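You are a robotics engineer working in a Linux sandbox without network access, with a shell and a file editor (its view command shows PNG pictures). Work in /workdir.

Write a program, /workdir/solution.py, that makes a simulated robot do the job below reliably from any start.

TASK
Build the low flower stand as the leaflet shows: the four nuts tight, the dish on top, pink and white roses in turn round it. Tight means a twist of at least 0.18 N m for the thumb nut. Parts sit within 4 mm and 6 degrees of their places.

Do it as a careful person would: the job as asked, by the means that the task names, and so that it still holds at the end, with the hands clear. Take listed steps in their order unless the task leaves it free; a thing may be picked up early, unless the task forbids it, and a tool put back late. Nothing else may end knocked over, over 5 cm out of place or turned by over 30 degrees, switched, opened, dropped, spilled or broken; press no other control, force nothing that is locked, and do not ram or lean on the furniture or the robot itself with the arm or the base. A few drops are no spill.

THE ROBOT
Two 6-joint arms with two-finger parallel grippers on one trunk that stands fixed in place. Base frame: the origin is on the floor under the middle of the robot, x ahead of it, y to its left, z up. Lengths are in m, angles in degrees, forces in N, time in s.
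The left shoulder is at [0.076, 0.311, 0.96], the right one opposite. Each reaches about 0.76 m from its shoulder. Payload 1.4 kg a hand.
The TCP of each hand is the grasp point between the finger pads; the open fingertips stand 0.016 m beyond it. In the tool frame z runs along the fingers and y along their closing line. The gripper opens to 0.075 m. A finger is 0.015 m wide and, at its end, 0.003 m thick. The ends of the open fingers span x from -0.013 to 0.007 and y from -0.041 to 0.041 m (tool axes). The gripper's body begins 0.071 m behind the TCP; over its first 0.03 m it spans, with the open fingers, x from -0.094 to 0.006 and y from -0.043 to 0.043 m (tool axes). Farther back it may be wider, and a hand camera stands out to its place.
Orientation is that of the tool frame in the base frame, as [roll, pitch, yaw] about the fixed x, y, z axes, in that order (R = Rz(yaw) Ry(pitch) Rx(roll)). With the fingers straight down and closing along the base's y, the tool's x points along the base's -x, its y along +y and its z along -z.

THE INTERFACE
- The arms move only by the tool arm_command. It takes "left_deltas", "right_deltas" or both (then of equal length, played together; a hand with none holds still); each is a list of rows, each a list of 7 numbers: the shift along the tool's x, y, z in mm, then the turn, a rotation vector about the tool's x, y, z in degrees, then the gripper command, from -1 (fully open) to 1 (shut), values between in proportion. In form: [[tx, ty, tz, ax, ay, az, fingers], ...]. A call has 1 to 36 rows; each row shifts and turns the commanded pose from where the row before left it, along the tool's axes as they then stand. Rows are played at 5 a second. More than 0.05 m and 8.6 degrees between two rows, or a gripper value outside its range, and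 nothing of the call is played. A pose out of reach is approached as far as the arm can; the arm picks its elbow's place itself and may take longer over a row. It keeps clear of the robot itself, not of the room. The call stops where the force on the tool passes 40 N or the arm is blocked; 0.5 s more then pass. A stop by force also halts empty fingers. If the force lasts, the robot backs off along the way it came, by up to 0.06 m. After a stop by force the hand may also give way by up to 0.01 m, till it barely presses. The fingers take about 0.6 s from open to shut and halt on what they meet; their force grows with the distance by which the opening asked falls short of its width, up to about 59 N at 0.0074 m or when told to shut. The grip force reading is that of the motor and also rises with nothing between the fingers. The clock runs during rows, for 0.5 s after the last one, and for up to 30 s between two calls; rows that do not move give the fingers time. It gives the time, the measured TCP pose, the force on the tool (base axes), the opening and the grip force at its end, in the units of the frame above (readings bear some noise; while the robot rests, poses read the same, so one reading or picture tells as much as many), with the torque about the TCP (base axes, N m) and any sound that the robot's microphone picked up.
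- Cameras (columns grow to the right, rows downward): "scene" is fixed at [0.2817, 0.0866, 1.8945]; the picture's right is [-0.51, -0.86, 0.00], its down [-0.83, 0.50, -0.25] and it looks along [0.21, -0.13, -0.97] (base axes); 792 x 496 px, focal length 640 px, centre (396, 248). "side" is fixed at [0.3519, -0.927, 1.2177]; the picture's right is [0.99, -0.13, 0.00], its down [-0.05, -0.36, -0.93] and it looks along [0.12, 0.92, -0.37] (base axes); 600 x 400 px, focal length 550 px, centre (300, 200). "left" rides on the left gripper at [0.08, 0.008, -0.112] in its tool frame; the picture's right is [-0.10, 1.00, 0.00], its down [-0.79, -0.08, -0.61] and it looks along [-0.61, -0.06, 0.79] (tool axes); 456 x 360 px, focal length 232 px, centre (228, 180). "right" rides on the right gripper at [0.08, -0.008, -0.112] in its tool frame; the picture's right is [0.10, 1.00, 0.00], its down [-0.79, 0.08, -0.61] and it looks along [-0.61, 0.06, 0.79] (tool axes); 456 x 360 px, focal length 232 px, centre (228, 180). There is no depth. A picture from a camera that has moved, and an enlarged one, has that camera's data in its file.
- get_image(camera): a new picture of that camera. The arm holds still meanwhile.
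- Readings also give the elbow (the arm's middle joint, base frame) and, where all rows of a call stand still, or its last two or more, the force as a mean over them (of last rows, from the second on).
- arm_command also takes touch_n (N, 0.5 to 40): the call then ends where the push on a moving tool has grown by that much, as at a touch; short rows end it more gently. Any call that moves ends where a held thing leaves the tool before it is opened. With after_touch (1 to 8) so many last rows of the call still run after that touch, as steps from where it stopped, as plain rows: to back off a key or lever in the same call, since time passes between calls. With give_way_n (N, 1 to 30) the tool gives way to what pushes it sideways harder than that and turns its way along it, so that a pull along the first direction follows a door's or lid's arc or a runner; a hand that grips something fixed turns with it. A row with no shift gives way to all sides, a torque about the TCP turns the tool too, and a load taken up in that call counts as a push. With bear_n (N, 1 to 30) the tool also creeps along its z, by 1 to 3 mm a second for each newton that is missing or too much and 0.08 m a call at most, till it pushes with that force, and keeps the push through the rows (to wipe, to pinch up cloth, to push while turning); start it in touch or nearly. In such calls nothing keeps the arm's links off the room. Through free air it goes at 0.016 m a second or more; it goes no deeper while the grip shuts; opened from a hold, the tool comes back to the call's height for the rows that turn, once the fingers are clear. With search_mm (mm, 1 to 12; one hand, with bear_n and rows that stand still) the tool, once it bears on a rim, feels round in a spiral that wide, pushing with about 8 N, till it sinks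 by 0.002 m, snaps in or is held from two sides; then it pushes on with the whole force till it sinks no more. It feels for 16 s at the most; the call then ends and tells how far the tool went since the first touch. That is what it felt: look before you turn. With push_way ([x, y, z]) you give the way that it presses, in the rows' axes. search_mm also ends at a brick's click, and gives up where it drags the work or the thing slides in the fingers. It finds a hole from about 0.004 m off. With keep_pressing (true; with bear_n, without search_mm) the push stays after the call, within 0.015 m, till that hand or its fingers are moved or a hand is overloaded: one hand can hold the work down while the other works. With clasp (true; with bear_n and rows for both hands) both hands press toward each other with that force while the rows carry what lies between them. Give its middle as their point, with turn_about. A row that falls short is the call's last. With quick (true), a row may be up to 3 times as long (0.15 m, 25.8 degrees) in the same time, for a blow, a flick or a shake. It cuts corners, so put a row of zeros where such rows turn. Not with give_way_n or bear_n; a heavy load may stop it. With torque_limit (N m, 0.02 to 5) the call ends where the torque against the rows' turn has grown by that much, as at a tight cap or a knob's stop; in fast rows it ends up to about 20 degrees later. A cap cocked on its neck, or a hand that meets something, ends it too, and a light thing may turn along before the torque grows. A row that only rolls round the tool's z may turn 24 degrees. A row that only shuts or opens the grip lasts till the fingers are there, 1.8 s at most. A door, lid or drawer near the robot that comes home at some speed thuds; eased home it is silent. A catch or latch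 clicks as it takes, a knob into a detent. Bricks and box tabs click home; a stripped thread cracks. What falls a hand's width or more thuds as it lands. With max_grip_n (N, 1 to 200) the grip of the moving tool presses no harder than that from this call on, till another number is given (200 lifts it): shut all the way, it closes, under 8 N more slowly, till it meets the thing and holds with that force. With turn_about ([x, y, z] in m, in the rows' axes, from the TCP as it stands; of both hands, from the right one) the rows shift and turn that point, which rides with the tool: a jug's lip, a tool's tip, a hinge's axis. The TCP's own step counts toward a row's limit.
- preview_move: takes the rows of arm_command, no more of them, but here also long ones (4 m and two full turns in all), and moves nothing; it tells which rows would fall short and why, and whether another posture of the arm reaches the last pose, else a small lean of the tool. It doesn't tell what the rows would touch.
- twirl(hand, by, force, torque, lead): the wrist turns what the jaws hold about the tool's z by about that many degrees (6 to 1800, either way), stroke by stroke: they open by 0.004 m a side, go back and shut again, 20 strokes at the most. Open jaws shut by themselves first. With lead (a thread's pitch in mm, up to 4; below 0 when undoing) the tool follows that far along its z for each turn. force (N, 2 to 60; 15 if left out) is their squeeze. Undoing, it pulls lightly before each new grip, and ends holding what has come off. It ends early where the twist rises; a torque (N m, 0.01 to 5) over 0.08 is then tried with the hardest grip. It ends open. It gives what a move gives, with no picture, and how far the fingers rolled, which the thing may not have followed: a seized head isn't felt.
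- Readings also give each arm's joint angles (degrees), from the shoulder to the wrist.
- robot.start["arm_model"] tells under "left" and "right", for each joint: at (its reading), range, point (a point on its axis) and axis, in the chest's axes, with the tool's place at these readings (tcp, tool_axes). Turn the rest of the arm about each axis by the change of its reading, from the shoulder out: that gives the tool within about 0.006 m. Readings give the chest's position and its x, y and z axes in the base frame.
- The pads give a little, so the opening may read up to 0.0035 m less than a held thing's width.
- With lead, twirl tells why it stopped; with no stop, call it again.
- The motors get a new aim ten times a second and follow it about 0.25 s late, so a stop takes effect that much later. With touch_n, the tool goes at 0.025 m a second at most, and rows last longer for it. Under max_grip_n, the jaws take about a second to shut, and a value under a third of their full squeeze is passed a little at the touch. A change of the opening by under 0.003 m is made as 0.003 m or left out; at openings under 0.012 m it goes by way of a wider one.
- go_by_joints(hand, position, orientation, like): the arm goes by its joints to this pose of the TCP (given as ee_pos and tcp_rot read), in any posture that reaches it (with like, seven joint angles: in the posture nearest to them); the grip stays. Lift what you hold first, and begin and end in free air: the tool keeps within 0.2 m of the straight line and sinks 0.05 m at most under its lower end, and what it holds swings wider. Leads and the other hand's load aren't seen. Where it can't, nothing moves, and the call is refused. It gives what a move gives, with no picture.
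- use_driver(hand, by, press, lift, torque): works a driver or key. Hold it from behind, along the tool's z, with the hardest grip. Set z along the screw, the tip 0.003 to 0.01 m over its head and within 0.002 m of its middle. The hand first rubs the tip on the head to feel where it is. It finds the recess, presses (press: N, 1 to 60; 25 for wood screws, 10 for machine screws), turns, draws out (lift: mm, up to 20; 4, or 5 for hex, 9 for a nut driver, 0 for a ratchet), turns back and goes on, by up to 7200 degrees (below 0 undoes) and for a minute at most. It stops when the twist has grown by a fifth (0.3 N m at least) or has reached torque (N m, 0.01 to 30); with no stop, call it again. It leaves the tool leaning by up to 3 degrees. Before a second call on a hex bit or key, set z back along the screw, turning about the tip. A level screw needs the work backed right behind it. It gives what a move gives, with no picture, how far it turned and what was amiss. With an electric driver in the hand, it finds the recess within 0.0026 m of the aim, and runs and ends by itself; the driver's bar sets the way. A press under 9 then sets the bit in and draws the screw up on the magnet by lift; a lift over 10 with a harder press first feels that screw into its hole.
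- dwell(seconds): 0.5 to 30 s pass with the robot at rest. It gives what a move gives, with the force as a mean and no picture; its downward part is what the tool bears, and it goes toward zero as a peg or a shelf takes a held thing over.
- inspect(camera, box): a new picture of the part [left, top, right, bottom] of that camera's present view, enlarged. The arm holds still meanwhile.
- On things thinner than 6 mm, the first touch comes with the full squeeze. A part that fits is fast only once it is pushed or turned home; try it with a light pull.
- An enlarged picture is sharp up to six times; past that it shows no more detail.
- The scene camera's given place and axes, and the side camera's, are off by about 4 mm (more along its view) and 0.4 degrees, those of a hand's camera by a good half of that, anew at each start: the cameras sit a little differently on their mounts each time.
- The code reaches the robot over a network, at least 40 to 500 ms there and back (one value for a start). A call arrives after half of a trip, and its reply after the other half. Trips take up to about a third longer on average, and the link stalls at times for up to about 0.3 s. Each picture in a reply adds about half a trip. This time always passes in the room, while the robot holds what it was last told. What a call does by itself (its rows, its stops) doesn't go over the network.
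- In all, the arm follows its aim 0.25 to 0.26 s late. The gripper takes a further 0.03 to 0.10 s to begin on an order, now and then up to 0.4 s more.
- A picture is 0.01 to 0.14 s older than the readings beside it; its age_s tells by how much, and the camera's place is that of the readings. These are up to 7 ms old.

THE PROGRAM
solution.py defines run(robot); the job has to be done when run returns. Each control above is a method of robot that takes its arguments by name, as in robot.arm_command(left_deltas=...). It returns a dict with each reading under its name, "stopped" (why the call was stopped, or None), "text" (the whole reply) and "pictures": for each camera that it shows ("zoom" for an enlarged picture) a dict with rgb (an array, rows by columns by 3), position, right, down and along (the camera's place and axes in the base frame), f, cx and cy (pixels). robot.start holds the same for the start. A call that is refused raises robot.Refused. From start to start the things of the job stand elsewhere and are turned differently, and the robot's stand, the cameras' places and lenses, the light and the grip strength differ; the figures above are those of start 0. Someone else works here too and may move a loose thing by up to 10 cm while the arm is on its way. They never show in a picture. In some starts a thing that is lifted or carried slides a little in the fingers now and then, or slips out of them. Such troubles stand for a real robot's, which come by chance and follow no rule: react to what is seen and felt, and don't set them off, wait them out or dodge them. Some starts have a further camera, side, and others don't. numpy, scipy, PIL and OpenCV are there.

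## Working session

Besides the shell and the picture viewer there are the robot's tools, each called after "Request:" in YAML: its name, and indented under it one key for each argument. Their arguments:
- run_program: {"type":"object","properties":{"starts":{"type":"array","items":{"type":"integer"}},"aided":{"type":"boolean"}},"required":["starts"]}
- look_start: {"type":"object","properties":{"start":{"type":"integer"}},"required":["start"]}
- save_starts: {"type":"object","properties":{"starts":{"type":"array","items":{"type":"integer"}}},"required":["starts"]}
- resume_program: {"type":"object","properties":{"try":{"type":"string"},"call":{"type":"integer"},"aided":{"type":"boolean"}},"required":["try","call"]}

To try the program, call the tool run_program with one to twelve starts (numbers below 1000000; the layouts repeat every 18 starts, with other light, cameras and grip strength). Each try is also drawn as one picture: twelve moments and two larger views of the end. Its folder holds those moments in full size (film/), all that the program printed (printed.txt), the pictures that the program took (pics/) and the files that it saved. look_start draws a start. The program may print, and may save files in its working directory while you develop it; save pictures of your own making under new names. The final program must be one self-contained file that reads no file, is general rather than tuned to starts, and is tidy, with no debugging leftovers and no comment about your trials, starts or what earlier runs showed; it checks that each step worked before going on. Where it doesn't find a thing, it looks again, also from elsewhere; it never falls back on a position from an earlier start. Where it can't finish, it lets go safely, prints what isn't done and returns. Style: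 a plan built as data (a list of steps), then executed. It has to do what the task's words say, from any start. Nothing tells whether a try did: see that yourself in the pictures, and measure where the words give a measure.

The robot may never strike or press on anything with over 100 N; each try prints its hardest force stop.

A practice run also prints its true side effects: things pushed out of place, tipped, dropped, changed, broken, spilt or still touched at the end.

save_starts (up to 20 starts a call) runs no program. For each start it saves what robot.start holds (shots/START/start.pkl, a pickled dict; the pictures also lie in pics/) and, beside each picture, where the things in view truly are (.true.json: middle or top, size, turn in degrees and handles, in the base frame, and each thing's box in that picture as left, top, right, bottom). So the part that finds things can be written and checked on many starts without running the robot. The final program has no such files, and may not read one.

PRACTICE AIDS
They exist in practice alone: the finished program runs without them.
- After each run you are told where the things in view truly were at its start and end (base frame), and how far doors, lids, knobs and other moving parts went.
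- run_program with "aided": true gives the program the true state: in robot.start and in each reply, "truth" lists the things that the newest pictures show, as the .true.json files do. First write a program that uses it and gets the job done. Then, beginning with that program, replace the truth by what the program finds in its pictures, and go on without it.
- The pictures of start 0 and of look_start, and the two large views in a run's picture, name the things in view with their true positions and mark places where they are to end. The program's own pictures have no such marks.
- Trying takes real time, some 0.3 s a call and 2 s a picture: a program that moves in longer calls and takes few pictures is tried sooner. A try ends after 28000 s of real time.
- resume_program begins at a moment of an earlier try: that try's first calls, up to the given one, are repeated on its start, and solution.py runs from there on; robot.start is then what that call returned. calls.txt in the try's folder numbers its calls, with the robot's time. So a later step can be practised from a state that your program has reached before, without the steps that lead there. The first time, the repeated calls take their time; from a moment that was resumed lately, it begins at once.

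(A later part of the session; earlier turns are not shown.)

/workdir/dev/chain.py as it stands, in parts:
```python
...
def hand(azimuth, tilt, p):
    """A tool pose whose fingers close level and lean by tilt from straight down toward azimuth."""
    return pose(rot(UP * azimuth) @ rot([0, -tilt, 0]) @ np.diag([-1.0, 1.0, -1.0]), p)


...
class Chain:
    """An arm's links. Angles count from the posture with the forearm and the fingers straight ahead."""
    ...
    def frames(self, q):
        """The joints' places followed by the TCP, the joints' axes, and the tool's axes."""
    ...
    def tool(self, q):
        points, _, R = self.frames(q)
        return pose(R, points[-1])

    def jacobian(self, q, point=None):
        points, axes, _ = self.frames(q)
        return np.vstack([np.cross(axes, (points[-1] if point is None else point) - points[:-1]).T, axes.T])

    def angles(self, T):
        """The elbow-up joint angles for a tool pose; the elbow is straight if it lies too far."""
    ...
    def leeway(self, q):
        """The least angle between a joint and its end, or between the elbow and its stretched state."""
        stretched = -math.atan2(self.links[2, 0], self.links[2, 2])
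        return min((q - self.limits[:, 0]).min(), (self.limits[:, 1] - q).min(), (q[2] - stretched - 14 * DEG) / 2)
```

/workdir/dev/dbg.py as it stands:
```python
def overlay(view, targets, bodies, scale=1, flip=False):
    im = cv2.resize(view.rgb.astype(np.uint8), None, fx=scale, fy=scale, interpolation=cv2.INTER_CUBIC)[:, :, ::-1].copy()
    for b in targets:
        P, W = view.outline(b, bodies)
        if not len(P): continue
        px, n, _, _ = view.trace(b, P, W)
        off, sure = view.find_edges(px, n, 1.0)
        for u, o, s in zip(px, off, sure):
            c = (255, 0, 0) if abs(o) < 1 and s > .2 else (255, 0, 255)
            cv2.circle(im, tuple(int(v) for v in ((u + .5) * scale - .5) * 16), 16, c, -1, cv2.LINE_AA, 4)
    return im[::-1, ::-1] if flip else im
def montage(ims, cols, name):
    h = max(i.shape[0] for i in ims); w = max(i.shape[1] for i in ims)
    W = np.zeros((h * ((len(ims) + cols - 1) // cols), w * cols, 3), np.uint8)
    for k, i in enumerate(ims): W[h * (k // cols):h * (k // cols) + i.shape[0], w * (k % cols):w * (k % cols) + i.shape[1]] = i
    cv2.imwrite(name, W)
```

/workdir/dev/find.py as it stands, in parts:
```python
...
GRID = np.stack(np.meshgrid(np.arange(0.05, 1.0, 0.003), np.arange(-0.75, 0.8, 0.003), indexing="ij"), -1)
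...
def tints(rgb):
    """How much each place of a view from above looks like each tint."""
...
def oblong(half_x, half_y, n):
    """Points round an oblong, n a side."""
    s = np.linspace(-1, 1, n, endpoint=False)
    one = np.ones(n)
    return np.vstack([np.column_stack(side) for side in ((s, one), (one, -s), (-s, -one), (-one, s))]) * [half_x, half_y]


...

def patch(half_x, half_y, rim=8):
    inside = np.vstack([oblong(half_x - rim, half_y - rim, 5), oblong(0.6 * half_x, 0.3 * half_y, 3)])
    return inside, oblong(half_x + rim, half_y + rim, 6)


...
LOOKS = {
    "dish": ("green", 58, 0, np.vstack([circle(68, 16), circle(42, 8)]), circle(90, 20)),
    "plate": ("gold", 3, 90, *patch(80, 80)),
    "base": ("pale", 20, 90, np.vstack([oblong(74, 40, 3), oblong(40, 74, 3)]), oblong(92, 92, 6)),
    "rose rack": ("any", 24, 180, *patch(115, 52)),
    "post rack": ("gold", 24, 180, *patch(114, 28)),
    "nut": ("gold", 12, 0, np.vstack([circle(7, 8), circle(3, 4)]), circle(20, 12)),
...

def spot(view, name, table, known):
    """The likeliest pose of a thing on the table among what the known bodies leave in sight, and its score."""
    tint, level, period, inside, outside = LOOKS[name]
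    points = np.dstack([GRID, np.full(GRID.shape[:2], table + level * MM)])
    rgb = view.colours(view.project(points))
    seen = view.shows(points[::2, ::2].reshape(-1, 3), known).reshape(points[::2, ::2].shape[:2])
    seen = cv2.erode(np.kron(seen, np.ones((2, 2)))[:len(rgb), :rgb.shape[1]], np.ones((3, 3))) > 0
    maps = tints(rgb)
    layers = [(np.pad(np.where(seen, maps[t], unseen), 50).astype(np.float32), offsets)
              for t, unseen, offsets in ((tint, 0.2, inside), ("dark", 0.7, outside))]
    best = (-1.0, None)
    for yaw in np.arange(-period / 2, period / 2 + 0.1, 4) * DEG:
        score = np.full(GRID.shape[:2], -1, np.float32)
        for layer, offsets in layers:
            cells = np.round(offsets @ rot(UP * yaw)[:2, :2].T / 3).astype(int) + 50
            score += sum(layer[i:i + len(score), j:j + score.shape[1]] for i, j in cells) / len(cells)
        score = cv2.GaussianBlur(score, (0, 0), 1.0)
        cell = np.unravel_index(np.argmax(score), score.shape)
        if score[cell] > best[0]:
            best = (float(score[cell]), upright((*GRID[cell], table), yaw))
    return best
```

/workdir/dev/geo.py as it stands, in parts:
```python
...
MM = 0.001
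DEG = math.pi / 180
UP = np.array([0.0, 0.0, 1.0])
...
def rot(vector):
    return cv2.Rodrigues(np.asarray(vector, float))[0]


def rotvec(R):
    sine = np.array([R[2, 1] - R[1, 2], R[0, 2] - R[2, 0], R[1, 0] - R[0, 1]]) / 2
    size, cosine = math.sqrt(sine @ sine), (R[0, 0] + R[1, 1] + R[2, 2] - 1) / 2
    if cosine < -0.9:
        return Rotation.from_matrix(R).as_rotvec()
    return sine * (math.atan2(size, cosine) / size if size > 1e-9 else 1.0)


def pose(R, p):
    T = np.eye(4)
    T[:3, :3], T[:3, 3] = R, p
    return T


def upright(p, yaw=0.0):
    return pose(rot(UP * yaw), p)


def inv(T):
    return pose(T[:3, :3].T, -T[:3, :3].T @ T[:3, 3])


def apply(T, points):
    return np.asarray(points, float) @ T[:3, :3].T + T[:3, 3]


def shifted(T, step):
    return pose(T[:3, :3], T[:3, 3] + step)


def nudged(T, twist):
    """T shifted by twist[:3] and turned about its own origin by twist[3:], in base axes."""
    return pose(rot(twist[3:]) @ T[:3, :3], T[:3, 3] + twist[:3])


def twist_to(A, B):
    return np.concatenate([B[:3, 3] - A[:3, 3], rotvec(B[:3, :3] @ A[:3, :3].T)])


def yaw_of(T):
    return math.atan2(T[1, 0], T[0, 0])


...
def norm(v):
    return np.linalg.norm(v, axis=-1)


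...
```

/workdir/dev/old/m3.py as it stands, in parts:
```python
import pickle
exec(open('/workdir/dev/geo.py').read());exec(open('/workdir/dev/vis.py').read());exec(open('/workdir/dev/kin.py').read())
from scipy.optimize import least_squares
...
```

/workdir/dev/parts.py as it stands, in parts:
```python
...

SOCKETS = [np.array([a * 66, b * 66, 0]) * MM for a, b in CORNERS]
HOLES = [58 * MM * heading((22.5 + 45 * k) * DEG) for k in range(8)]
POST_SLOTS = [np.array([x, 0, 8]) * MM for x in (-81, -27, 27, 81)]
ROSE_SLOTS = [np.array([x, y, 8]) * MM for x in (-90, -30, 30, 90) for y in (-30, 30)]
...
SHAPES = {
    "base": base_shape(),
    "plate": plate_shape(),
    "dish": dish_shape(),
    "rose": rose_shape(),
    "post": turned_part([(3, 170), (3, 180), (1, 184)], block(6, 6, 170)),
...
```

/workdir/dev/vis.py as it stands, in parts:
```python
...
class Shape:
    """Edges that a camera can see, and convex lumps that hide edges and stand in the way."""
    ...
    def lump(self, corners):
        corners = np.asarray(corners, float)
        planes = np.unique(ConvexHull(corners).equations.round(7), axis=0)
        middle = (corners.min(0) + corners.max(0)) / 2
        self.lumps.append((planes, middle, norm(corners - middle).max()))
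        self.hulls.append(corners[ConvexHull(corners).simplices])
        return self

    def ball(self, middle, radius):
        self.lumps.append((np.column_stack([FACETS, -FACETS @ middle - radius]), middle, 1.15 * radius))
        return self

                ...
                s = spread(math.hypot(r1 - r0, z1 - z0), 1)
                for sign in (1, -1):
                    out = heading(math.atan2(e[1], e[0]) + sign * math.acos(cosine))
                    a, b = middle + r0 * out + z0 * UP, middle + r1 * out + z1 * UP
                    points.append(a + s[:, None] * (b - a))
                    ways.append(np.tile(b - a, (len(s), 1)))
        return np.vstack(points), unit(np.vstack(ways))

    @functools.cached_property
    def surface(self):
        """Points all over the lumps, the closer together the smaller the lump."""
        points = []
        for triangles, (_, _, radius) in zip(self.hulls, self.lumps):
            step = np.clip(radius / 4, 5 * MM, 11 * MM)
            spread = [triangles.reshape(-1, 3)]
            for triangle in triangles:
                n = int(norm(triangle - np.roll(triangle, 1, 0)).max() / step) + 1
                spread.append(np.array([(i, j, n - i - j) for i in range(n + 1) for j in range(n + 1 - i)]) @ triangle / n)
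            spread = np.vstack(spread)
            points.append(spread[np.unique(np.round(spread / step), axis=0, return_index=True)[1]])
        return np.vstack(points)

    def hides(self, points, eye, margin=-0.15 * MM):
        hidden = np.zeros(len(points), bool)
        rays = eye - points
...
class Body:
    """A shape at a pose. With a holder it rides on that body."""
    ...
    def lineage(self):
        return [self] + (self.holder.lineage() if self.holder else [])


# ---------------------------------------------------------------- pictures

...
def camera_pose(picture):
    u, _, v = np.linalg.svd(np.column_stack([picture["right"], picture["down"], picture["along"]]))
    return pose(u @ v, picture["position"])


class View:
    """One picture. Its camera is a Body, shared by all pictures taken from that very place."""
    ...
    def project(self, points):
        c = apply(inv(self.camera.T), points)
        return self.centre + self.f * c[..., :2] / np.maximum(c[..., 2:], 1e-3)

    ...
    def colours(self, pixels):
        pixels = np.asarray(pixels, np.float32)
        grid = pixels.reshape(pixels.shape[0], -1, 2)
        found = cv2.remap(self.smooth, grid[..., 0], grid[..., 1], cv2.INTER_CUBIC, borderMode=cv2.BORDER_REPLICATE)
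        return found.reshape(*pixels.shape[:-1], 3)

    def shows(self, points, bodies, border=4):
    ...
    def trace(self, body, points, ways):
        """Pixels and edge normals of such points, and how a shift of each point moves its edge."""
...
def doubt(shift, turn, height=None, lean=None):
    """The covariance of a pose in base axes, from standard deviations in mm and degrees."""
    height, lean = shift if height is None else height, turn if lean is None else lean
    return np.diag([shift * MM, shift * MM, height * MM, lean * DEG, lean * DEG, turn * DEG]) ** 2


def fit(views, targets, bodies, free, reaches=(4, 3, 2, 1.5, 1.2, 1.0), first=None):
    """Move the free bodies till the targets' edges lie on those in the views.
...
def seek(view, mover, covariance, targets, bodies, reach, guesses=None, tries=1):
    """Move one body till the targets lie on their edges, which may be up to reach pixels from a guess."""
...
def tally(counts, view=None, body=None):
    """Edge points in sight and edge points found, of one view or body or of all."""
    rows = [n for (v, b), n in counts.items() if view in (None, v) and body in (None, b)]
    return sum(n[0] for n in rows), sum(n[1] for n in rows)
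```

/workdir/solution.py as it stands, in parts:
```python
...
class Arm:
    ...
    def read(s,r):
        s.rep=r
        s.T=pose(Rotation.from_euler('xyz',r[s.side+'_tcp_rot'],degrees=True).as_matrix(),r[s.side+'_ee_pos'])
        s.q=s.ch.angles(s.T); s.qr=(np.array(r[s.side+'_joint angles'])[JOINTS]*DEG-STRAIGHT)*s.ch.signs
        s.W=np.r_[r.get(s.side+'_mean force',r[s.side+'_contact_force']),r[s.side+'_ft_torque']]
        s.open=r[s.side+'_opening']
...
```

```bash
cd /workdir/dev; python3 - <<'E'
s=open('find.py').read()
s=s.replace('''def patch(half_x, half_y, rim=8):
    inside = np.vstack([oblong(half_x - rim, half_y - rim, 5), oblong(0.6 * half_x, 0.3 * half_y, 3)])
''','''def patch(half_x, half_y, rim):
    inside = np.vstack([oblong(half_x - 7, half_y - 7, 7), oblong(0.6 * half_x, 0.3 * half_y, 2)])
''').replace('"plate": ("gold", 3, 90, *patch(80, 80))','"plate": ("any", 3, 90, *patch(80, 80, 8))').replace('patch(115, 52)','patch(115, 52, 15)').replace('patch(114, 28)','patch(114, 28, 12)')
a=s.index('def spot(')
s=s[:a]+'''def spot(view, name, known):
    """Scores and poses at which a thing may stand on the table, in what the known bodies leave in sight."""
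    tint, level, period, inside, outside = LOOKS[name]
    points = np.dstack([GRID, np.full(GRID.shape[:2], TABLE + level * MM)])
    maps = tints(view.colours(view.project(points)))
    coarse = points[::2, ::2]
    seen = view.shows(coarse.reshape(-1, 3), known).reshape(coarse.shape[:2]).astype(np.uint8)
    seen = cv2.erode(cv2.resize(seen, GRID.shape[1::-1], interpolation=cv2.INTER_NEAREST), np.ones((3, 3))) > 0
    layers = [(np.pad(np.where(seen, maps[t], unseen), 50).astype(np.float32), offsets)
              for t, unseen, offsets in ((tint, 0.2, inside), ("dark", 0.7, outside))]
    yaws = np.arange(-period / 2, period / 2 + 0.1, 4) * DEG
    scores = np.full((len(yaws), *seen.shape), -1, np.float32)
    for score, yaw in zip(scores, yaws):
        for layer, offsets in layers:
            cells = np.round(offsets @ rot(UP * yaw)[:2, :2].T / 3).astype(int) + 50
            score += sum(layer[i:i + len(score), j:j + score.shape[1]] for i, j in cells) / len(cells)
        score[:] = cv2.GaussianBlur(score, (0, 0), 1.0)
    best, found = scores.max(0), []
    while len(found) < 4 and best.max() > max([0.45] + [score - 0.3 for score, _ in found]):
        i, j = np.unravel_index(np.argmax(best), best.shape)
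        found.append((float(best[i, j]), upright((*GRID[i, j], TABLE), yaws[np.argmax(scores[:, i, j])])))
        best[norm(GRID - GRID[i, j]) < norm(outside).min() * MM] = -1
    return found
'''
open('find.py','w').write(s)
s=open('parts.py').read()
s=s.replace('SOCKETS = [','TABLE = 0.74\nSOCKETS = [',1)
s+='''

@functools.lru_cache(maxsize=None)
def gripper_shape(opening):
    """The fingers, their carriers and the housing in the tool frame, at an opening in whole mm."""
    shape = Shape()
    for side in (1, -1):
        def corners(*rows):
            return [np.array([x, side * (opening / 2 + y), z]) * MM for x, y, z in rows]
        tip = corners((6.2, 0, 15), (-5.7, 0, 15), (6.2, 2.9, 15), (-5.7, 2.9, 15))
        knee = corners((-27.5, 0, -14), (5.9, 7.8, -11.4), (6, 0, -14), (-27.5, 5, -14))
        root = corners((5.8, 26, -54.5), (6, 0, -55), (-80, 0, -55), (-80, 22, -55))
        shape.lump(tip + knee).lump(knee + root)
        shape.lines += [(tip[0], tip[1]), (tip[1], knee[0]), (tip[2], knee[1]), (knee[1], root[0]), (tip[0], tip[2])]
    for half, near, far in ((max(opening / 2 + 28, 45), -55, -71), (45, -71, -101)):
        shape.lump(np.array(list(itertools.product((-94, 7), (-half, half), (near, far)))) * MM)
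    return shape
'''
open('parts.py','w').write(s)
E
cat > arm.py <<'E'


# ---------------------------------------------------------------- an arm

STIFFNESS = np.array([75.0, 75.0, 75.0, 10.0, 10.0, 10.0])
FRICTION = np.array([0.25, 0.8, 0.6, 0.65, 0.35, 0.45]) * DEG
SHIVER = FRICTION * [1, 1, -1, 1, -1, 1]
LINK_WEIGHTS = [14.0, 10.0, 4.5, 4.0, 6.0]
WIDE = 75 * MM
WANDER = doubt(1.0, 0.15)


class Trouble(Exception):
    """A step did not work."""


class Arm:
    """Moves one arm, and learns from pictures how far its hand lies from where the motors put it."""

    def __init__(self, robot, side):
        self.robot, self.side, self.sign = robot, side, 1 if side == "left" else -1
        self.chain = Chain(robot.start["arm_model"][side], np.array(robot.start["chest position"]))
        # joint offsets, sag of three joints for each N m, shift of the shoulder, wander of the hand
        self.errors = np.zeros(18)
        self.doubt = block_diag(np.diag(np.array([0.7, 1, 1, 2.5, 2, 2.5, 0.08, 0.15, 0.4]) * DEG) ** 2,
                                np.eye(3) * (7 * MM) ** 2, WANDER)
        self.hand = Body(side + " hand", None, np.eye(4), margin=1 * MM)
        self.links = Body(side + " arm", None, np.eye(4), margin=8 * MM)
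        self.held, self.load, self.trim, self.q, self.fingers = None, 0.0, np.zeros(6), None, -1.0
        self.note(robot.start)
        mount = inv(self.reading) @ camera_pose(robot.start["pictures"][side])
        self.camera = Body(side, None, self.hand.T @ mount, self.hand)
        self.aim, self.in_step = self.q, False
        self.draw_links()

    def note(self, reply):
        """Take in the readings of a reply."""
        self.reading = pose(Rotation.from_euler("xyz", reply[self.side + "_tcp_rot"], degrees=True).as_matrix(),
                            reply[self.side + "_ee_pos"])
        q = self.chain.angles(self.reading)
        keep = np.ones(18)
        keep[12:] = 0.97 * math.exp(-norm(q - self.q) / 0.3) if self.q is not None else 0
        self.errors *= keep
        self.doubt *= np.outer(keep, keep)
        self.doubt[12:, 12:] += (1 - keep[-1] ** 2) * WANDER
        self.q, self.opening = q, reply[self.side + "_opening"]
        self.wrench = np.concatenate([reply[self.side + "_contact_force"], reply[self.side + "_ft_torque"]])
        self.hand.shape, self.hand.T = gripper_shape(round(self.opening / MM)), self.pose_at(q)

    def balls(self, q):
        """Middles and radii of balls that cover the links and the camera, in the base frame."""
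        (_, shoulder, elbow, pitch, wrist, _, tcp), axes, R = self.chain.frames(q + self.errors[:6])
        eye, strut = self.camera.seat[:3, 3] - 12 * MM * self.camera.seat[:3, 2], np.array([-0.02, 0, -0.121])
        rows = [(shoulder + s * (elbow - shoulder), 0.05) for s in (0.2, 0.4, 0.6, 0.8, 1)]
        rows += [(elbow + s * (pitch - elbow), 0.05) for s in (0.2, 0.4, 0.6, 0.8, 1)]
        rows += [(wrist, 0.04), (wrist + 0.06 * axes[4], 0.045), (wrist + 0.045 * R[:, 2], 0.04), (tcp + R @ eye, 0.016)]
        rows += [(tcp + R @ (strut + s * (eye - strut)), 0.008) for s in np.linspace(0, 0.85, 7)]
        return np.array([p for p, _ in rows]) + self.errors[9:12], np.array([r for _, r in rows])

    def draw_links(self):
        self.links.shape = Shape()
        for middle, radius in zip(*self.balls(self.q)):
            self.links.shape.ball(middle, radius)

    def burden(self, q):
        """The torques that gravity puts on the shoulder, elbow and wrist."""
        points, axes, _ = self.chain.frames(q)
        middles = np.vstack([(points[1:4] + points[2:5]) / 2, points[4], (points[5] + points[6]) / 2, points[6]])
        weights = np.array(LINK_WEIGHTS + [self.load])
        return np.array([weights[j - 1:] @ (middles[j - 1:] - points[j]) @ np.cross(axes[j], UP) for j in (1, 2, 3)])

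    def pose_at(self, q):
        """Where the hand truly is when the motors read q."""
        q = q + self.errors[:6] + np.pad(self.errors[6:9] * self.burden(q), (1, 2))
        return nudged(shifted(self.chain.tool(q), self.errors[9:12]), self.errors[12:])

    def solve(self, T):
        """The readings at which the hand truly is at T."""
        q = self.chain.angles(nudged(shifted(T, -self.errors[9:12]), -self.errors[12:])) - self.errors[:6]
        return q - np.pad(self.errors[6:9] * self.burden(q), (1, 2))

    def sway(self):
        """How the hand's pose changes with the errors."""
        J = self.chain.jacobian(self.q + self.errors[:6])
        return np.hstack([J, J[:, 1:4] * self.burden(self.q), np.eye(6)[:, :3], np.eye(6)])

    def hand_doubt(self):
        return self.sway() @ self.doubt @ self.sway().T

    def learn(self):
        """Take over the pose and the doubt that a fit has given the hand."""
        before = self.hand_doubt()
        gain = self.doubt @ self.sway().T @ np.linalg.inv(before)
        self.errors += gain @ twist_to(self.pose_at(self.q), self.hand.T)
        self.doubt -= gain @ (before - self.hand.doubt) @ gain.T
        self.doubt[12:, 12:] += doubt(0.3, 0.06)
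        self.hand.T = self.pose_at(self.q)
        self.draw_links()

    def offset(self, q, force=(0, 0, 0)):
        """How far past q the motors must aim to bear the load and to push with that force."""
        return self.trim + self.chain.jacobian(q)[:3].T @ (self.load * UP + force) / STIFFNESS

    def play(self, aims, **options):
        """Send the motors through these aims. Returns why the call was stopped, if it was."""
        rows, here = [], self.chain.tool(self.aim)
        for aim in aims:
            steps = twist_to(here, self.chain.tool(aim))
            n = int(max(norm(steps[:3]) / 0.042, norm(steps[3:]) / (7.5 * DEG))) + 1
            for k in range(1, n + 1):
                step = inv(here) @ self.chain.tool(self.aim + (aim - self.aim) * k / n)
                rows.append([*(step[:3, 3] / MM).tolist(), *(rotvec(step[:3, :3]) / DEG).tolist(), self.fingers])
                here = here @ step
            self.aim = aim
        for first in range(0, len(rows), 36):
            self.reply = self.robot.arm_command(**{self.side + "_deltas": rows[first:first + 36]}, **options)
            self.note(self.reply)
            self.draw_links()
            if self.reply["stopped"]:
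                self.aim, self.in_step = self.q, False
                return self.reply["stopped"]
        return None

    def get_in_step(self):
        """Rows are relative, so after a stop the motors' aim is set anew to a known one."""
        if not self.in_step:
            aim = self.q + self.offset(self.q)
            T = self.chain.tool(aim)
            self.note(self.robot.go_by_joints(hand=self.side, position=T[:3, 3].tolist(), orientation=Rotation.from_matrix(
                T[:3, :3]).as_euler("xyz", degrees=True).tolist()))
            self.aim, self.in_step = aim, True

    def follow(self, path, pace=0.03, force=(0, 0, 0), **options):
        """Go along joint poses, easing in and out, at up to pace m a row and ahead of the friction."""
        path = np.array(path)
        tools = [self.chain.tool(q) for q in path]
        steps = np.array([twist_to(a, b) for a, b in zip(tools, tools[1:])])
        lengths = np.cumsum(np.concatenate([[0], np.hypot(norm(steps[:, :3]), 0.25 * norm(steps[:, 3:])) + 1e-9]))
        n = int(1.25 * lengths[-1] / pace) + 2
        s = np.linspace(0, 1, n + 1)
        s = (s - 0.09 * np.sin(2 * math.pi * s)) * lengths[-1]
        qs = np.column_stack([np.interp(s, lengths, path[:, j]) for j in range(6)])
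        ahead = FRICTION * np.tanh(np.diff(qs, axis=0) * min(n, 6) / (0.25 * DEG))
        return self.play([q + self.offset(q, force) + lead for q, lead in zip(qs[1:], ahead)], **options)

    def line(self, start, end):
        steps = twist_to(start, end)
        n = int(norm(steps[:3]) / 0.01 + norm(steps[3:]) / 0.05) + 2
        return [self.solve(nudged(start, s * steps)) for s in np.linspace(0, 1, n)]

    def glide(self, T, pace=0.008, **options):
        return self.follow(self.line(self.hand.T, T), pace, **options)

    def shiver(self, q, force=(0, 0, 0), size=1.6, rows=12):
        """Come to rest at q by a dying shiver, which leaves no joint stuck far from its aim."""
        aim = q + self.offset(q, force)
        return self.play([aim + (-1) ** i * a * SHIVER for i, a in enumerate(np.linspace(size, 0.3, rows))] + [aim])

    def settle(self, T, within=1.0 * MM, tries=4):
        """Bring the hand to T in free air."""
        q = self.solve(T)
        for _ in range(tries):
            miss = twist_to(self.hand.T, T)
            if math.hypot(norm(miss[:2]), 0.5 * miss[2]) < within and norm(miss[3:]) < within / 0.1:
                break
            self.shiver(q)
            self.trim = np.clip(self.trim + 0.5 * (q - self.q), -2 * FRICTION, 2 * FRICTION)

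    def open_to(self, opening):
        self.fingers = float(np.clip(1 - 2 * opening / WIDE, -1, 1))
        self.play([self.aim], max_grip_n=200)

    def shut(self, force):
        self.fingers = 1.0
        self.play([self.aim] * 5, max_grip_n=force)
E
cat > room.py <<'E'


# ---------------------------------------------------------------- what stands where

ON_TABLE = doubt(5, 4, 0.01, 0.01)
CONTENTS = {"post rack": ("post", POST_SLOTS), "rose rack": ("rose", ROSE_SLOTS)}


class Room:
    """The things on the table, as the cameras show them."""

    def __init__(self, robot):
        self.robot, self.things = robot, []
        self.arms = [Arm(robot, "left"), Arm(robot, "right")]
        self.scene = Body("scene", None, camera_pose(robot.start["pictures"]["scene"]))
        self.lenses = {camera: View(robot.start["pictures"][camera.name], camera)
                       for camera in [self.scene] + [arm.camera for arm in self.arms]}

    def named(self, name):
        return [thing for thing in self.things if thing.name == name]

    def other(self, arm):
        return self.arms[arm is self.arms[0]]

    def view(self, camera, points=None, border=12):
        """A new picture, enlarged to these points if there are any."""
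        screens = [arm.hand for arm in self.arms] + [arm.links for arm in self.arms if arm.camera is not camera]
        if points is None:
            return View(self.robot.get_image(camera=camera.name)["pictures"][camera.name], camera, screens)
        lens = self.lenses[camera]
        pixels = np.clip(lens.project(np.array(points)), 0, lens.size)
        half = lens.size / 2 * np.clip(((np.ptp(pixels, axis=0) + 2 * border) / lens.size).max(), 1 / 6, 1)
        middle = np.clip((pixels.min(0) + pixels.max(0)) / 2, half, lens.size - half)
        box = np.round(np.concatenate([middle - half, middle + half])).astype(int).tolist()
        return View(self.robot.inspect(camera=camera.name, box=box)["pictures"]["zoom"], camera, screens)

    def close_up(self, camera, things, border=12):
        return self.view(camera, np.vstack([apply(thing.T, thing.shape.surface) for thing in things]), border)

    def family(self, thing):
        return [body for body in self.things if thing in body.lineage()]

    def add(self, name):
        thing = Body(name, SHAPES[name], upright((0, 0, 0)))
        part, slots = CONTENTS.get(name, (None, []))
        self.things += [thing] + [Body(part, SHAPES[part], upright(slot), thing) for slot in slots]
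        return thing

    def find(self, thing, view):
        """Look for a thing all over the table. Returns whether it was found."""
        family = self.family(thing)
        outlined = [body for body in family if body.name != "rose"]
        first, results = thing.T, []
        for score, thing.T in spot(view, thing.name, [body for body in self.things if body not in family]):
            turns = (0,) if thing.name == "nut" else range(-20, 25, 5) if thing.name == "dish" else (-3, 0, 3)
            seen, found = seek(view, thing, ON_TABLE, outlined, self.things, 10 * MM * view.f / norm(thing.p - view.camera.p),
                               [thing.T @ upright((0, 0, 0), turn * DEG) for turn in turns], 2)
            results.append((score + found / (seen + 1) * (0.3 if thing.name == "nut" else 1), thing.T))
        score, T = max(results, key=lambda r: r[0], default=(0, None))
        LOG('find', thing.name, np.round([r[0] for r in results], 2))
        thing.T = T if score > (0.85 if thing.name == "nut" else 1.15) else first
        return thing.T is T

    def survey(self):
        """Find everything in the scene camera's picture, and that camera's height over the table with it."""
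        view, given = self.view(self.scene), self.scene.p
        for name in ["dish", "base", "plate", "rose rack", "post rack"] + 4 * ["nut"]:
            if not self.find(self.add(name), view):
                raise Trouble(f"the {name} is not to be seen")
        loose = [thing for thing in self.things if not thing.holder]
        views = [self.close_up(self.scene, self.family(thing)) for thing in loose if thing.name != "nut"]
        views.append(self.close_up(self.scene, self.named("nut")))
        free = {self.scene: doubt(4, 0.4, height=20), **{thing: ON_TABLE for thing in loose}}
        counts = fit(views, [thing for thing in self.things if thing.name != "rose"], self.things, free, (6, 4, 3, 2, 1.5, 1.2))
        LOG('survey', [(t.name, tally(counts, body=t)) for t in loose], (self.scene.p - given) / MM)
        SHOW('survey', views, self.things)
        for arm in self.arms:
            arm.errors[11] += (self.scene.p - given)[2] / 2

    def fix(self, arm, view=None):
        """Find the hand from what its camera shows of the things. Returns whether that worked."""
        view, covariance = view or self.view(arm.camera), arm.hand_doubt()
        T, eye = arm.hand.T, arm.camera.T
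        unsure = math.sqrt(np.trace(covariance[3:, 3:]))
        guesses = [eye @ upright(UP * step * MM, roll * DEG) @ inv(arm.camera.seat)
                   for roll in (0, -2, 2, -4, 4) for step in (0, -10, 10)] if unsure > 1.2 * DEG else None
        targets = [thing for thing in self.things if arm.hand not in thing.lineage() and thing.name != "rose"]
        seen, found = seek(view, arm.hand, covariance, targets, self.things, view.f * (0.02 + 2 * unsure), guesses, 3)
        LOG('fix', arm.side, seen, found, twist_to(T, arm.hand.T) / U)
        if found > 40 and found > 0.45 * seen:
            arm.learn()
            return True
        arm.hand.T = T
        return False

    def find_fingers(self, arm):
        """Find how the camera sits on the hand from the outline of the open fingers."""
        fingers = Body("fingers", arm.hand.shape, arm.hand.T)
        view = self.view(arm.camera, apply(arm.hand.T, [(0, y, z) for y in (-0.05, 0.05) for z in (-0.03, 0.02)]))
        view.screens, first = [], arm.camera.seat
        guesses = [arm.camera.T @ upright(UP * step * MM) for step in (0, -3, 3, -6, 6)]
        seen, found = seek(view, arm.camera, doubt(2.5, 0.15), [fingers], [], 0.06 * view.f, guesses, 3)
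        LOG('fingers', arm.side, seen, found, twist_to(first, arm.camera.seat) / U)
        SHOW('fingers', [view], [fingers], [])
        if found < 0.5 * seen:
            arm.camera.seat = first
        return found >= 0.5 * seen

    def clearance(self, arm, qs, opening, ignore=(), load=None, beyond=0.03):
        """For each joint pose, how far the arm and its load keep from the table, the things and the other arm."""
        load = load or (arm.held and (arm.held, arm.held.seat))
        local = gripper_shape(round(opening / MM)).surface
        if load:
            local = np.vstack([local, apply(load[1], load[0].shape.surface)])
        balls = [arm.balls(q) for q in qs]
        points = np.vstack([np.vstack([apply(arm.pose_at(q), local), middles]) for q, (middles, _) in zip(qs, balls)])
        radii = np.tile(np.concatenate([np.zeros(len(local)), balls[0][1]]), len(qs))
        gap = points[:, 2] - TABLE - radii
        other = self.other(arm)
        for body in self.things + [other.hand, other.links]:
            if body not in ignore and arm.hand not in body.lineage() and not (load and body is load[0]):
                middle, radius = body.shape.bounds
                near = np.flatnonzero(norm(points - apply(body.T, middle)) < radius + radii + beyond)
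                if len(near):
                    found = body.shape.clearance(apply(inv(body.T), points[near]), radii[near] + beyond) - radii[near]
                    gap[near] = np.minimum(gap[near], found - (0.01 if body in (other.hand, other.links) else 0))
        return np.minimum(gap.reshape(len(qs), -1).min(1), beyond)

    def route(self, arm, goal):
        """Joint poses from the present one to the goal that keep clear of everything."""
        def leg(a, b):
            return list(np.linspace(a, b, int(np.abs(b - a).max() / (3.5 * DEG)) + 2))

        def clear(path):
            tips = np.array([arm.chain.tool(q)[:3, 3] for q in path])
            needed = np.minimum(0.025, np.minimum(*(end - 2 * MM + 0.25 * norm(tips - tips[i]) for end, i in zip(ends, (0, -1)))))
            return all(np.all(self.clearance(arm, path[i::4], arm.opening) >= needed[i::4]) for i in (2, 0, 1, 3) if path[i::4])

        def raised(q, height):
            T = arm.pose_at(q)
            way = [arm.solve(shifted(T, UP * z)) for z in np.linspace(0, height, int(height / 0.02) + 2)]
            return list(itertools.takewhile(lambda step: arm.chain.leeway(step) > 1 * DEG, way)) or [q]

        ends = self.clearance(arm, [arm.q, goal], arm.opening)
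        low = min(arm.hand.p[2], arm.pose_at(goal)[2, 3])
        dice = np.random.default_rng(0)
        for attempt in range(60):
            level = low + [0, 0.04, 0.08, 0.12, 0.17, 0.23, 0.3][attempt % 7]
            up, down = (raised(q, max(level - arm.pose_at(q)[2, 3], 0.03 * (attempt > 0))) for q in (arm.q, goal))
            via = (up[-1] + down[-1]) / 2 + (attempt >= 7) * dice.normal([0, -0.3, 0, 0, 0, 0], [0.25, 0.3, 0.3, 0.3, 0.2, 0.1])
            if arm.chain.leeway(via) > 0:
                path = up + leg(up[-1], via) + leg(via, down[-1]) + down[::-1]
                if clear(path):
                    LOG('route', arm.side, attempt, len(path), ends / MM)
                    return path
        raise Trouble(f"the {arm.side} arm finds no clear way")

    def travel(self, arm, T):
        arm.get_in_step()
        if arm.follow(self.route(arm, arm.solve(T))):
            raise Trouble(f"the {arm.side} arm met something on its way")

    def park(self, arm):
        T = hand(arm.sign * 50 * DEG, 70 * DEG, (0.27, arm.sign * 0.54, 1.1))
        if norm(twist_to(arm.hand.T, T)) > 0.1:
            self.travel(arm, T)
E
python3 - <<'E'
s=open('/workdir/dev/vis.py').read()
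s=s.replace('''    @functools.cached_property
    def surface''','''    @functools.cached_property
    def bounds(self):
        """A ball round all the lumps."""
        corners = np.array([middle + sign * radius for _, middle, radius in self.lumps for sign in (1, -1)])
        centre = (corners.min(0) + corners.max(0)) / 2
        return centre, max(math.dist(middle, centre) + radius for _, middle, radius in self.lumps)

    @functools.cached_property
    def surface''')
open('/workdir/dev/vis.py','w').write(s)
E
cat >> dbg.py <<'E'
import pickle, time
np.set_printoptions(precision=2, suppress=True, linewidth=220)
U = np.array([MM] * 3 + [DEG] * 3)
_log = []; _n = [0]; CALLS = [0]
def LOG(*a):
    if not _log: _log.append(open('log.txt', 'w'))
    print('[%d]' % CALLS[0], *a, file=_log[0], flush=True)
def SHOW(name, views, targets, bodies=None):
    _n[0] += 1
    ims = [overlay(v, targets, targets if bodies is None else bodies, 2 if v.size[0] < 500 else 1, v.size[0] < 500) for v in views]
    montage(ims, min(len(ims), 2 if len(ims) < 5 else 3), 'd%03d_%s.jpg' % (_n[0], name))
class Counted:
    def __init__(s, r): s._r = r; s.start = r.start; s.Refused = r.Refused
    def __getattr__(s, k):
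        if k.startswith('_'): raise AttributeError(k)
        def f(**kw):
            CALLS[0] += 1
            r = getattr(s._r, k)(**kw)
            extra = {a: b for a, b in r.items() if not a.startswith(('left_', 'right_', 'chest', 'clock', 'text', 'pictures', 'stopped', 'truth')) and 'allow a turn' not in a}
            if r.get('stopped') or extra: LOG('  !!', k, r.get('stopped'), extra)
            return r
        return f
KEEP = []
def keep(name, view, room):
    KEEP.append(dict(name=name, rgb=view.rgb.astype(np.uint8), f=view.f, cx=view.centre[0] + .5, cy=view.centre[1] + .5, cam=view.camera.T, things=[(t.name, t.T) for t in room.things], hands=[(a.hand.T, a.opening) for a in room.arms]))
    pickle.dump(KEEP, open('keep.pkl', 'wb'))
    cv2.imwrite('k%03d_%s.png' % (len(KEEP), name), view.rgb.astype(np.uint8)[::-1, ::-1, ::-1] if view.size[0] < 500 else view.rgb.astype(np.uint8)[:, :, ::-1])
E
cat > e1.py <<'E'
def run(robot):
    robot=Counted(robot);t=time.time()
    room=Room(robot)
    for a in room.arms: room.park(a); room.find_fingers(a)
    room.survey()
    for th in room.things: LOG(th.name,th.p/MM,round(yaw_of(th.T)/DEG,1))
    base=room.named('base')[0]
    for a in room.arms:
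        for az,tilt,p in ((0,25,(.36,.26,1.05)),(-45,35,(.42,.16,1.06)),(20,15,(.38,.1,1.05)),(-20,30,(.33,.2,1.0))):
            room.travel(a,hand(a.sign*az*DEG,tilt*DEG,np.array(p)*[1,a.sign,1]))
            v=room.view(a.camera);room.fix(a,v);SHOW('fix',[v],room.things);LOG(a.errors[:9]/DEG,a.errors[9:12]/MM,a.errors[12:]/U)
        room.park(a)
    LOG(time.time()-t)
E
cd ..; cat > mk.sh <<'E'
#!/bin/bash
cd /workdir/dev; cat geo.py vis.py chain.py parts.py find.py arm.py room.py dbg.py "$@" > ../solution.py
E
./mk.sh e1.py; cat > /tmp/r.py <<'E'
import pickle
for f in('geo','vis','chain','parts'): exec(open(f'/workdir/dev/{f}.py').read())
s=pickle.load(open('/workdir/shots/0/start.pkl','rb'))
np.set_printoptions(precision=3,suppress=True,linewidth=200)
ch=Chain(s['arm_model']['left'],np.array(s['chest position']))
for az,t,p in((50,70,(.27,.54,1.1)),(50,60,(.3,.58,1.08)),(0,25,(.36,.26,1.05)),(-45,35,(.42,.16,1.06)),(20,15,(.38,.1,1.05)),(-20,30,(.33,.2,1.0))):
    q=ch.angles(hand(az*DEG,t*DEG,p));print(q/DEG,ch.leeway(q)/DEG,ch.frames(q)[0][2:5].round(2).tolist())
print(len(gripper_shape(40).surface),{k:len(v.surface) for k,v in SHAPES.items()})
E
python3 /tmp/r.py
```

```text
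[ 47.82  -36.899  38.647  18.265   2.048  -0.746] 46.353100553283284 [[-0.03, 0.2, 1.17], [0.13, 0.38, 1.22], [0.18, 0.43, 1.2]]
[ 49.064 -19.433  26.505  22.931   0.81   -0.468] 44.365325659131514 [[0.02, 0.25, 1.21], [0.18, 0.44, 1.24], [0.22, 0.49, 1.2]]
[-8.457 -4.881  4.049 66.071  3.563 -7.674] 21.92909111093788 [[0.06, 0.3, 1.22], [0.3, 0.26, 1.29], [0.33, 0.26, 1.22]]
[-17.133   6.399  -6.893  58.736 -15.551  23.418] 27.666719963454568 [[0.11, 0.29, 1.22], [0.34, 0.21, 1.28], [0.38, 0.2, 1.22]]
[-32.081  25.088 -33.701  89.263  11.781 -51.114] -1.2625064546101494 [[0.17, 0.23, 1.2], [0.37, 0.11, 1.3], [0.38, 0.1, 1.22]]
[-20.395 -14.452  24.906  49.547   0.197  -0.342] 38.45306672231571 [[0.02, 0.32, 1.22], [0.25, 0.23, 1.23], [0.29, 0.22, 1.17]]
718 {'base': 1034, 'plate': 363, 'dish': 807, 'rose': 206, 'post': 146, 'nut': 106, 'post rack': 306, 'rose rack': 582}
```

```bash
cd /workdir; sed -i 's/(20,15,(.38,.1,1.05))/(20,25,(.38,.16,1.05))/' dev/e1.py; ./mk.sh e1.py
```

```text
(no output)
```

Request:
run_program:
  starts: [1]

```text
start 1: the program ran to its end; ended at 60 s after 31 calls; force stops 0; side effects: none; picture: runs/010_start1/film.png
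truly, at the start (base frame, m): gilt post middle [0.608, 0.16, 0.84], turned -85.0 degrees; gilt post middle [0.555, 0.155, 0.84], turned -85.0 degrees; gilt post middle [0.501, 0.151, 0.84], turned -85.0 degrees; gilt post middle [0.447, 0.146, 0.84], turned -85.0 degrees; gilt top plate middle [0.664, 0.331, 0.751], turned -104.0 degrees; flower dish middle [0.637, -0.203, 0.792], turned -97.0 degrees; pink silk rose middle [0.489, -0.199, 0.776], turned -105.0 degrees; white silk rose middle [0.431, -0.183, 0.776], turned -105.0 degrees; pink silk rose middle [0.473, -0.257, 0.776], turned -105.0 degrees; white silk rose middle [0.415, -0.241, 0.776], turned -105.0 degrees; pink silk rose middle [0.457, -0.314, 0.776], turned -105.0 degrees; white silk rose middle [0.399, -0.298, 0.776], turned -105.0 degrees; pink silk rose middle [0.441, -0.372, 0.776], turned -105.0 degrees; white silk rose middle [0.383, -0.356, 0.776], turned -105.0 degrees; thumb nut middle [0.376, 0.232, 0.751], turned -104.0 degrees; thumb nut middle [0.398, 0.376, 0.751], turned -85.0 degrees
truly, at the end (base frame, m): gilt post middle [0.608, 0.16, 0.84], turned -85.0 degrees; gilt post middle [0.555, 0.155, 0.84], turned -85.0 degrees; gilt post middle [0.501, 0.151, 0.84], turned -85.0 degrees; gilt post middle [0.447, 0.146, 0.84], turned -85.0 degrees; gilt top plate middle [0.664, 0.331, 0.751], turned -104.0 degrees; flower dish middle [0.637, -0.203, 0.792], turned -97.0 degrees; pink silk rose middle [0.489, -0.199, 0.776], turned -105.0 degrees; white silk rose middle [0.431, -0.183, 0.776], turned -105.0 degrees; pink silk rose middle [0.473, -0.257, 0.776], turned -105.0 degrees; white silk rose middle [0.415, -0.241, 0.776], turned -105.0 degrees; pink silk rose middle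 [0.457, -0.314, 0.776], turned -105.0 degrees; white silk rose middle [0.399, -0.298, 0.776], turned -105.0 degrees; pink silk rose middle [0.441, -0.372, 0.776], turned -105.0 degrees; white silk rose middle [0.383, -0.356, 0.776], turned -105.0 degrees; thumb nut middle [0.376, 0.232, 0.751], turned -104.0 degrees; thumb nut middle [0.398, 0.376, 0.751], turned -85.0 degrees
```

```bash
cd /workdir/runs/010_start1; cat log.txt; ls
```

```text
[1] route left 0 22 [30. 30.]
[3]   !! inspect None {'2.00 times; it has an f, cx and cy of its own': ''}
[3] fingers left 111 111 [ 1.36 -1.36 -2.26  0.25  0.02 -0.14]
[4] route right 0 30 [30. 30.]
[6]   !! inspect None {'2.00 times; it has an f, cx and cy of its own': ''}
[6] fingers right 110 110 [-1.65  1.7  -1.21 -0.1   0.09  0.05]
[7]   !! get_image None {'taken': ''}
[7] find dish [1.82]
[7] find base [1.68]
[7] find plate [1.79]
[7] find rose rack [1.71]
[7] find post rack [1.6  0.75 0.71 0.64]
[7] find nut [1.1  1.05 0.99 1.07]
[7] find nut [1.05 0.99 1.07]
[7] find nut [1.05 0.99]
[7] find nut [0.99]
[8]   !! inspect None {'5.98 times; it has an f, cx and cy of its own': ''}
[9]   !! inspect None {'4.59 times; it has an f, cx and cy of its own': ''}
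[10]   !! inspect None {'5.45 times; it has an f, cx and cy of its own': ''}
[11]   !! inspect None {'3.97 times; it has an f, cx and cy of its own': ''}
[12]   !! inspect None {'4.08 times; it has an f, cx and cy of its own': ''}
[13]   !! inspect None {'5.98 times; it has an f, cx and cy of its own': ''}
[13] survey [('dish', (303, 298)), ('base', (1118, 992)), ('plate', (602, 479)), ('rose rack', (207, 204)), ('post rack', (474, 81)), ('nut', (46, 38)), ('nut', (47, 21)), ('nut', (44, 27)), ('nut', (55, 40))] [-5.02  5.03  1.2 ]
[13] dish [ 629.94 -194.34  740.  ] -6.7
[13] base [532.67   7.81 740.  ] 0.2
[13] plate [655.68 338.54 740.  ] -14.0
[13] rose rack [ 429.99 -269.88  740.  ] 74.7
[13] rose [ 435.24 -364.61  748.  ] 74.7
[13] rose [ 377.36 -348.81  748.  ] 74.7
[13] rose [ 451.04 -306.72  748.  ] 74.7
[13] rose [ 393.15 -290.93  748.  ] 74.7
[13] rose [ 466.83 -248.84  748.  ] 74.7
[13] rose [ 408.95 -233.04  748.  ] 74.7
[13] rose [ 482.62 -190.95  748.  ] 74.7
[13] rose [ 424.74 -175.16  748.  ] 74.7
[13] post rack [519.73 160.42 740.  ] 5.2
[13] post [439.06 153.12 748.  ] 5.2
[13] post [492.84 157.99 748.  ] 5.2
[13] post [546.62 162.85 748.  ] 5.2
[13] post [600.4  167.71 748.  ] 5.2
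[13] nut [368.44 239.13 740.  ] 1.9
[13] nut [421.52 276.08 740.  ] -0.0
[13] nut [389.37 383.2  740.  ] 0.2
[13] nut [478.56 271.79 740.  ] 1.5
[13] route left 0 24 [30. 30.]
[15]   !! get_image None {'taken': ''}
[15] fix left 641 531 [-9.12 10.06 -4.92  1.86  2.75 -0.79]
[15] [0.14 0.24 0.26 2.18 0.92 1.45 0.01 0.03 0.03] [0.24 4.01 1.49] [ 0.    0.08  0.02  0.    0.01 -0.  ]
[15] route left 0 16 [30. 30.]
[17]   !! get_image None {'taken': ''}
[17] fix left 442 404 [-0.51  0.73 -0.35  0.26  0.15  0.15]
[17] [0.09 0.05 0.23 2.23 1.07 1.37 0.03 0.05 0.18] [0.73 4.13 1.45] [-0.21  0.36 -0.04  0.12  0.02  0.07]
[17] route left 0 26 [30. 30.]
[19]   !! get_image None {'taken': ''}
[19] fix left 551 447 [-0.28  0.15 -0.71  0.02  0.14 -0.06]
[19] [0.19 0.07 0.2  2.32 1.   1.48 0.05 0.02 0.12] [0.19 3.85 1.19] [-0.15  0.13 -0.31  0.01  0.04 -0.04]
[19] route left 0 20 [30. 30.]
[21]   !! get_image None {'taken': ''}
[21] fix left 703 581 [ 0.6  -1.67 -0.66  0.13  0.04 -0.31]
[21] [ 0.28  0.11 -0.    2.58  0.94  1.66  0.03  0.02  0.2 ] [ 0.8   2.73 -0.24] [ 0.22 -1.12 -0.28  0.07  0.   -0.23]
[21] route left 0 26 [30. 30.]
[22] route right 0 24 [30. 30.]
[24]   !! get_image None {'taken': ''}
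[24] fix right 449 369 [-6.05  5.21 -3.66 -1.12  1.89 -0.45]
[24] [ 0.27  0.29  0.18  1.43 -1.03  0.32  0.01  0.02  0.02] [-0.01  7.34  1.42] [-0.    0.15  0.02 -0.02  0.01 -0.01]
[24] route right 0 16 [30. 30.]
[26]   !! get_image None {'taken': ''}
[26] fix right 577 439 [-0.28 -0.31 -0.87 -0.27  0.04 -0.13]
[26] [ 0.23  0.24  0.11  1.35 -1.17  0.28  0.04  0.03  0.11] [-0.65  7.83  1.5 ] [-0.17 -0.25 -0.22 -0.12 -0.   -0.05]
[26] route right 0 26 [30. 30.]
[28]   !! get_image None {'taken': ''}
[28] fix right 307 251 [-0.84  0.41  0.32 -0.04 -0.    0.02]
[28] [ 0.26  0.34  0.1   1.34 -1.2   0.3   0.03  0.03  0.07] [-1.35  7.8   1.85] [-0.47  0.17  0.2  -0.02  0.    0.01]
[28] route right 0 20 [30. 30.]
[30]   !! get_image None {'taken': ''}
[30] fix right 622 476 [-0.24  0.75 -0.76 -0.07  0.04  0.26]
[30] [ 0.2   0.3   0.12  1.26 -1.15  0.18  0.02  0.05  0.13] [-0.99  8.36  1.87] [-0.16  0.57 -0.25 -0.04  0.    0.19]
[30] route right 0 26 [30. 30.]
[31] 43.3639349937439
calls.txt
d001_fingers.jpg
d002_fingers.jpg
d003_survey.jpg
d004_fix.jpg
d005_fix.jpg
d006_fix.jpg
d007_fix.jpg
d008_fix.jpg
d009_fix.jpg
d010_fix.jpg
d011_fix.jpg
film
film.png
log.txt
pics
printed.txt
solution.py
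```

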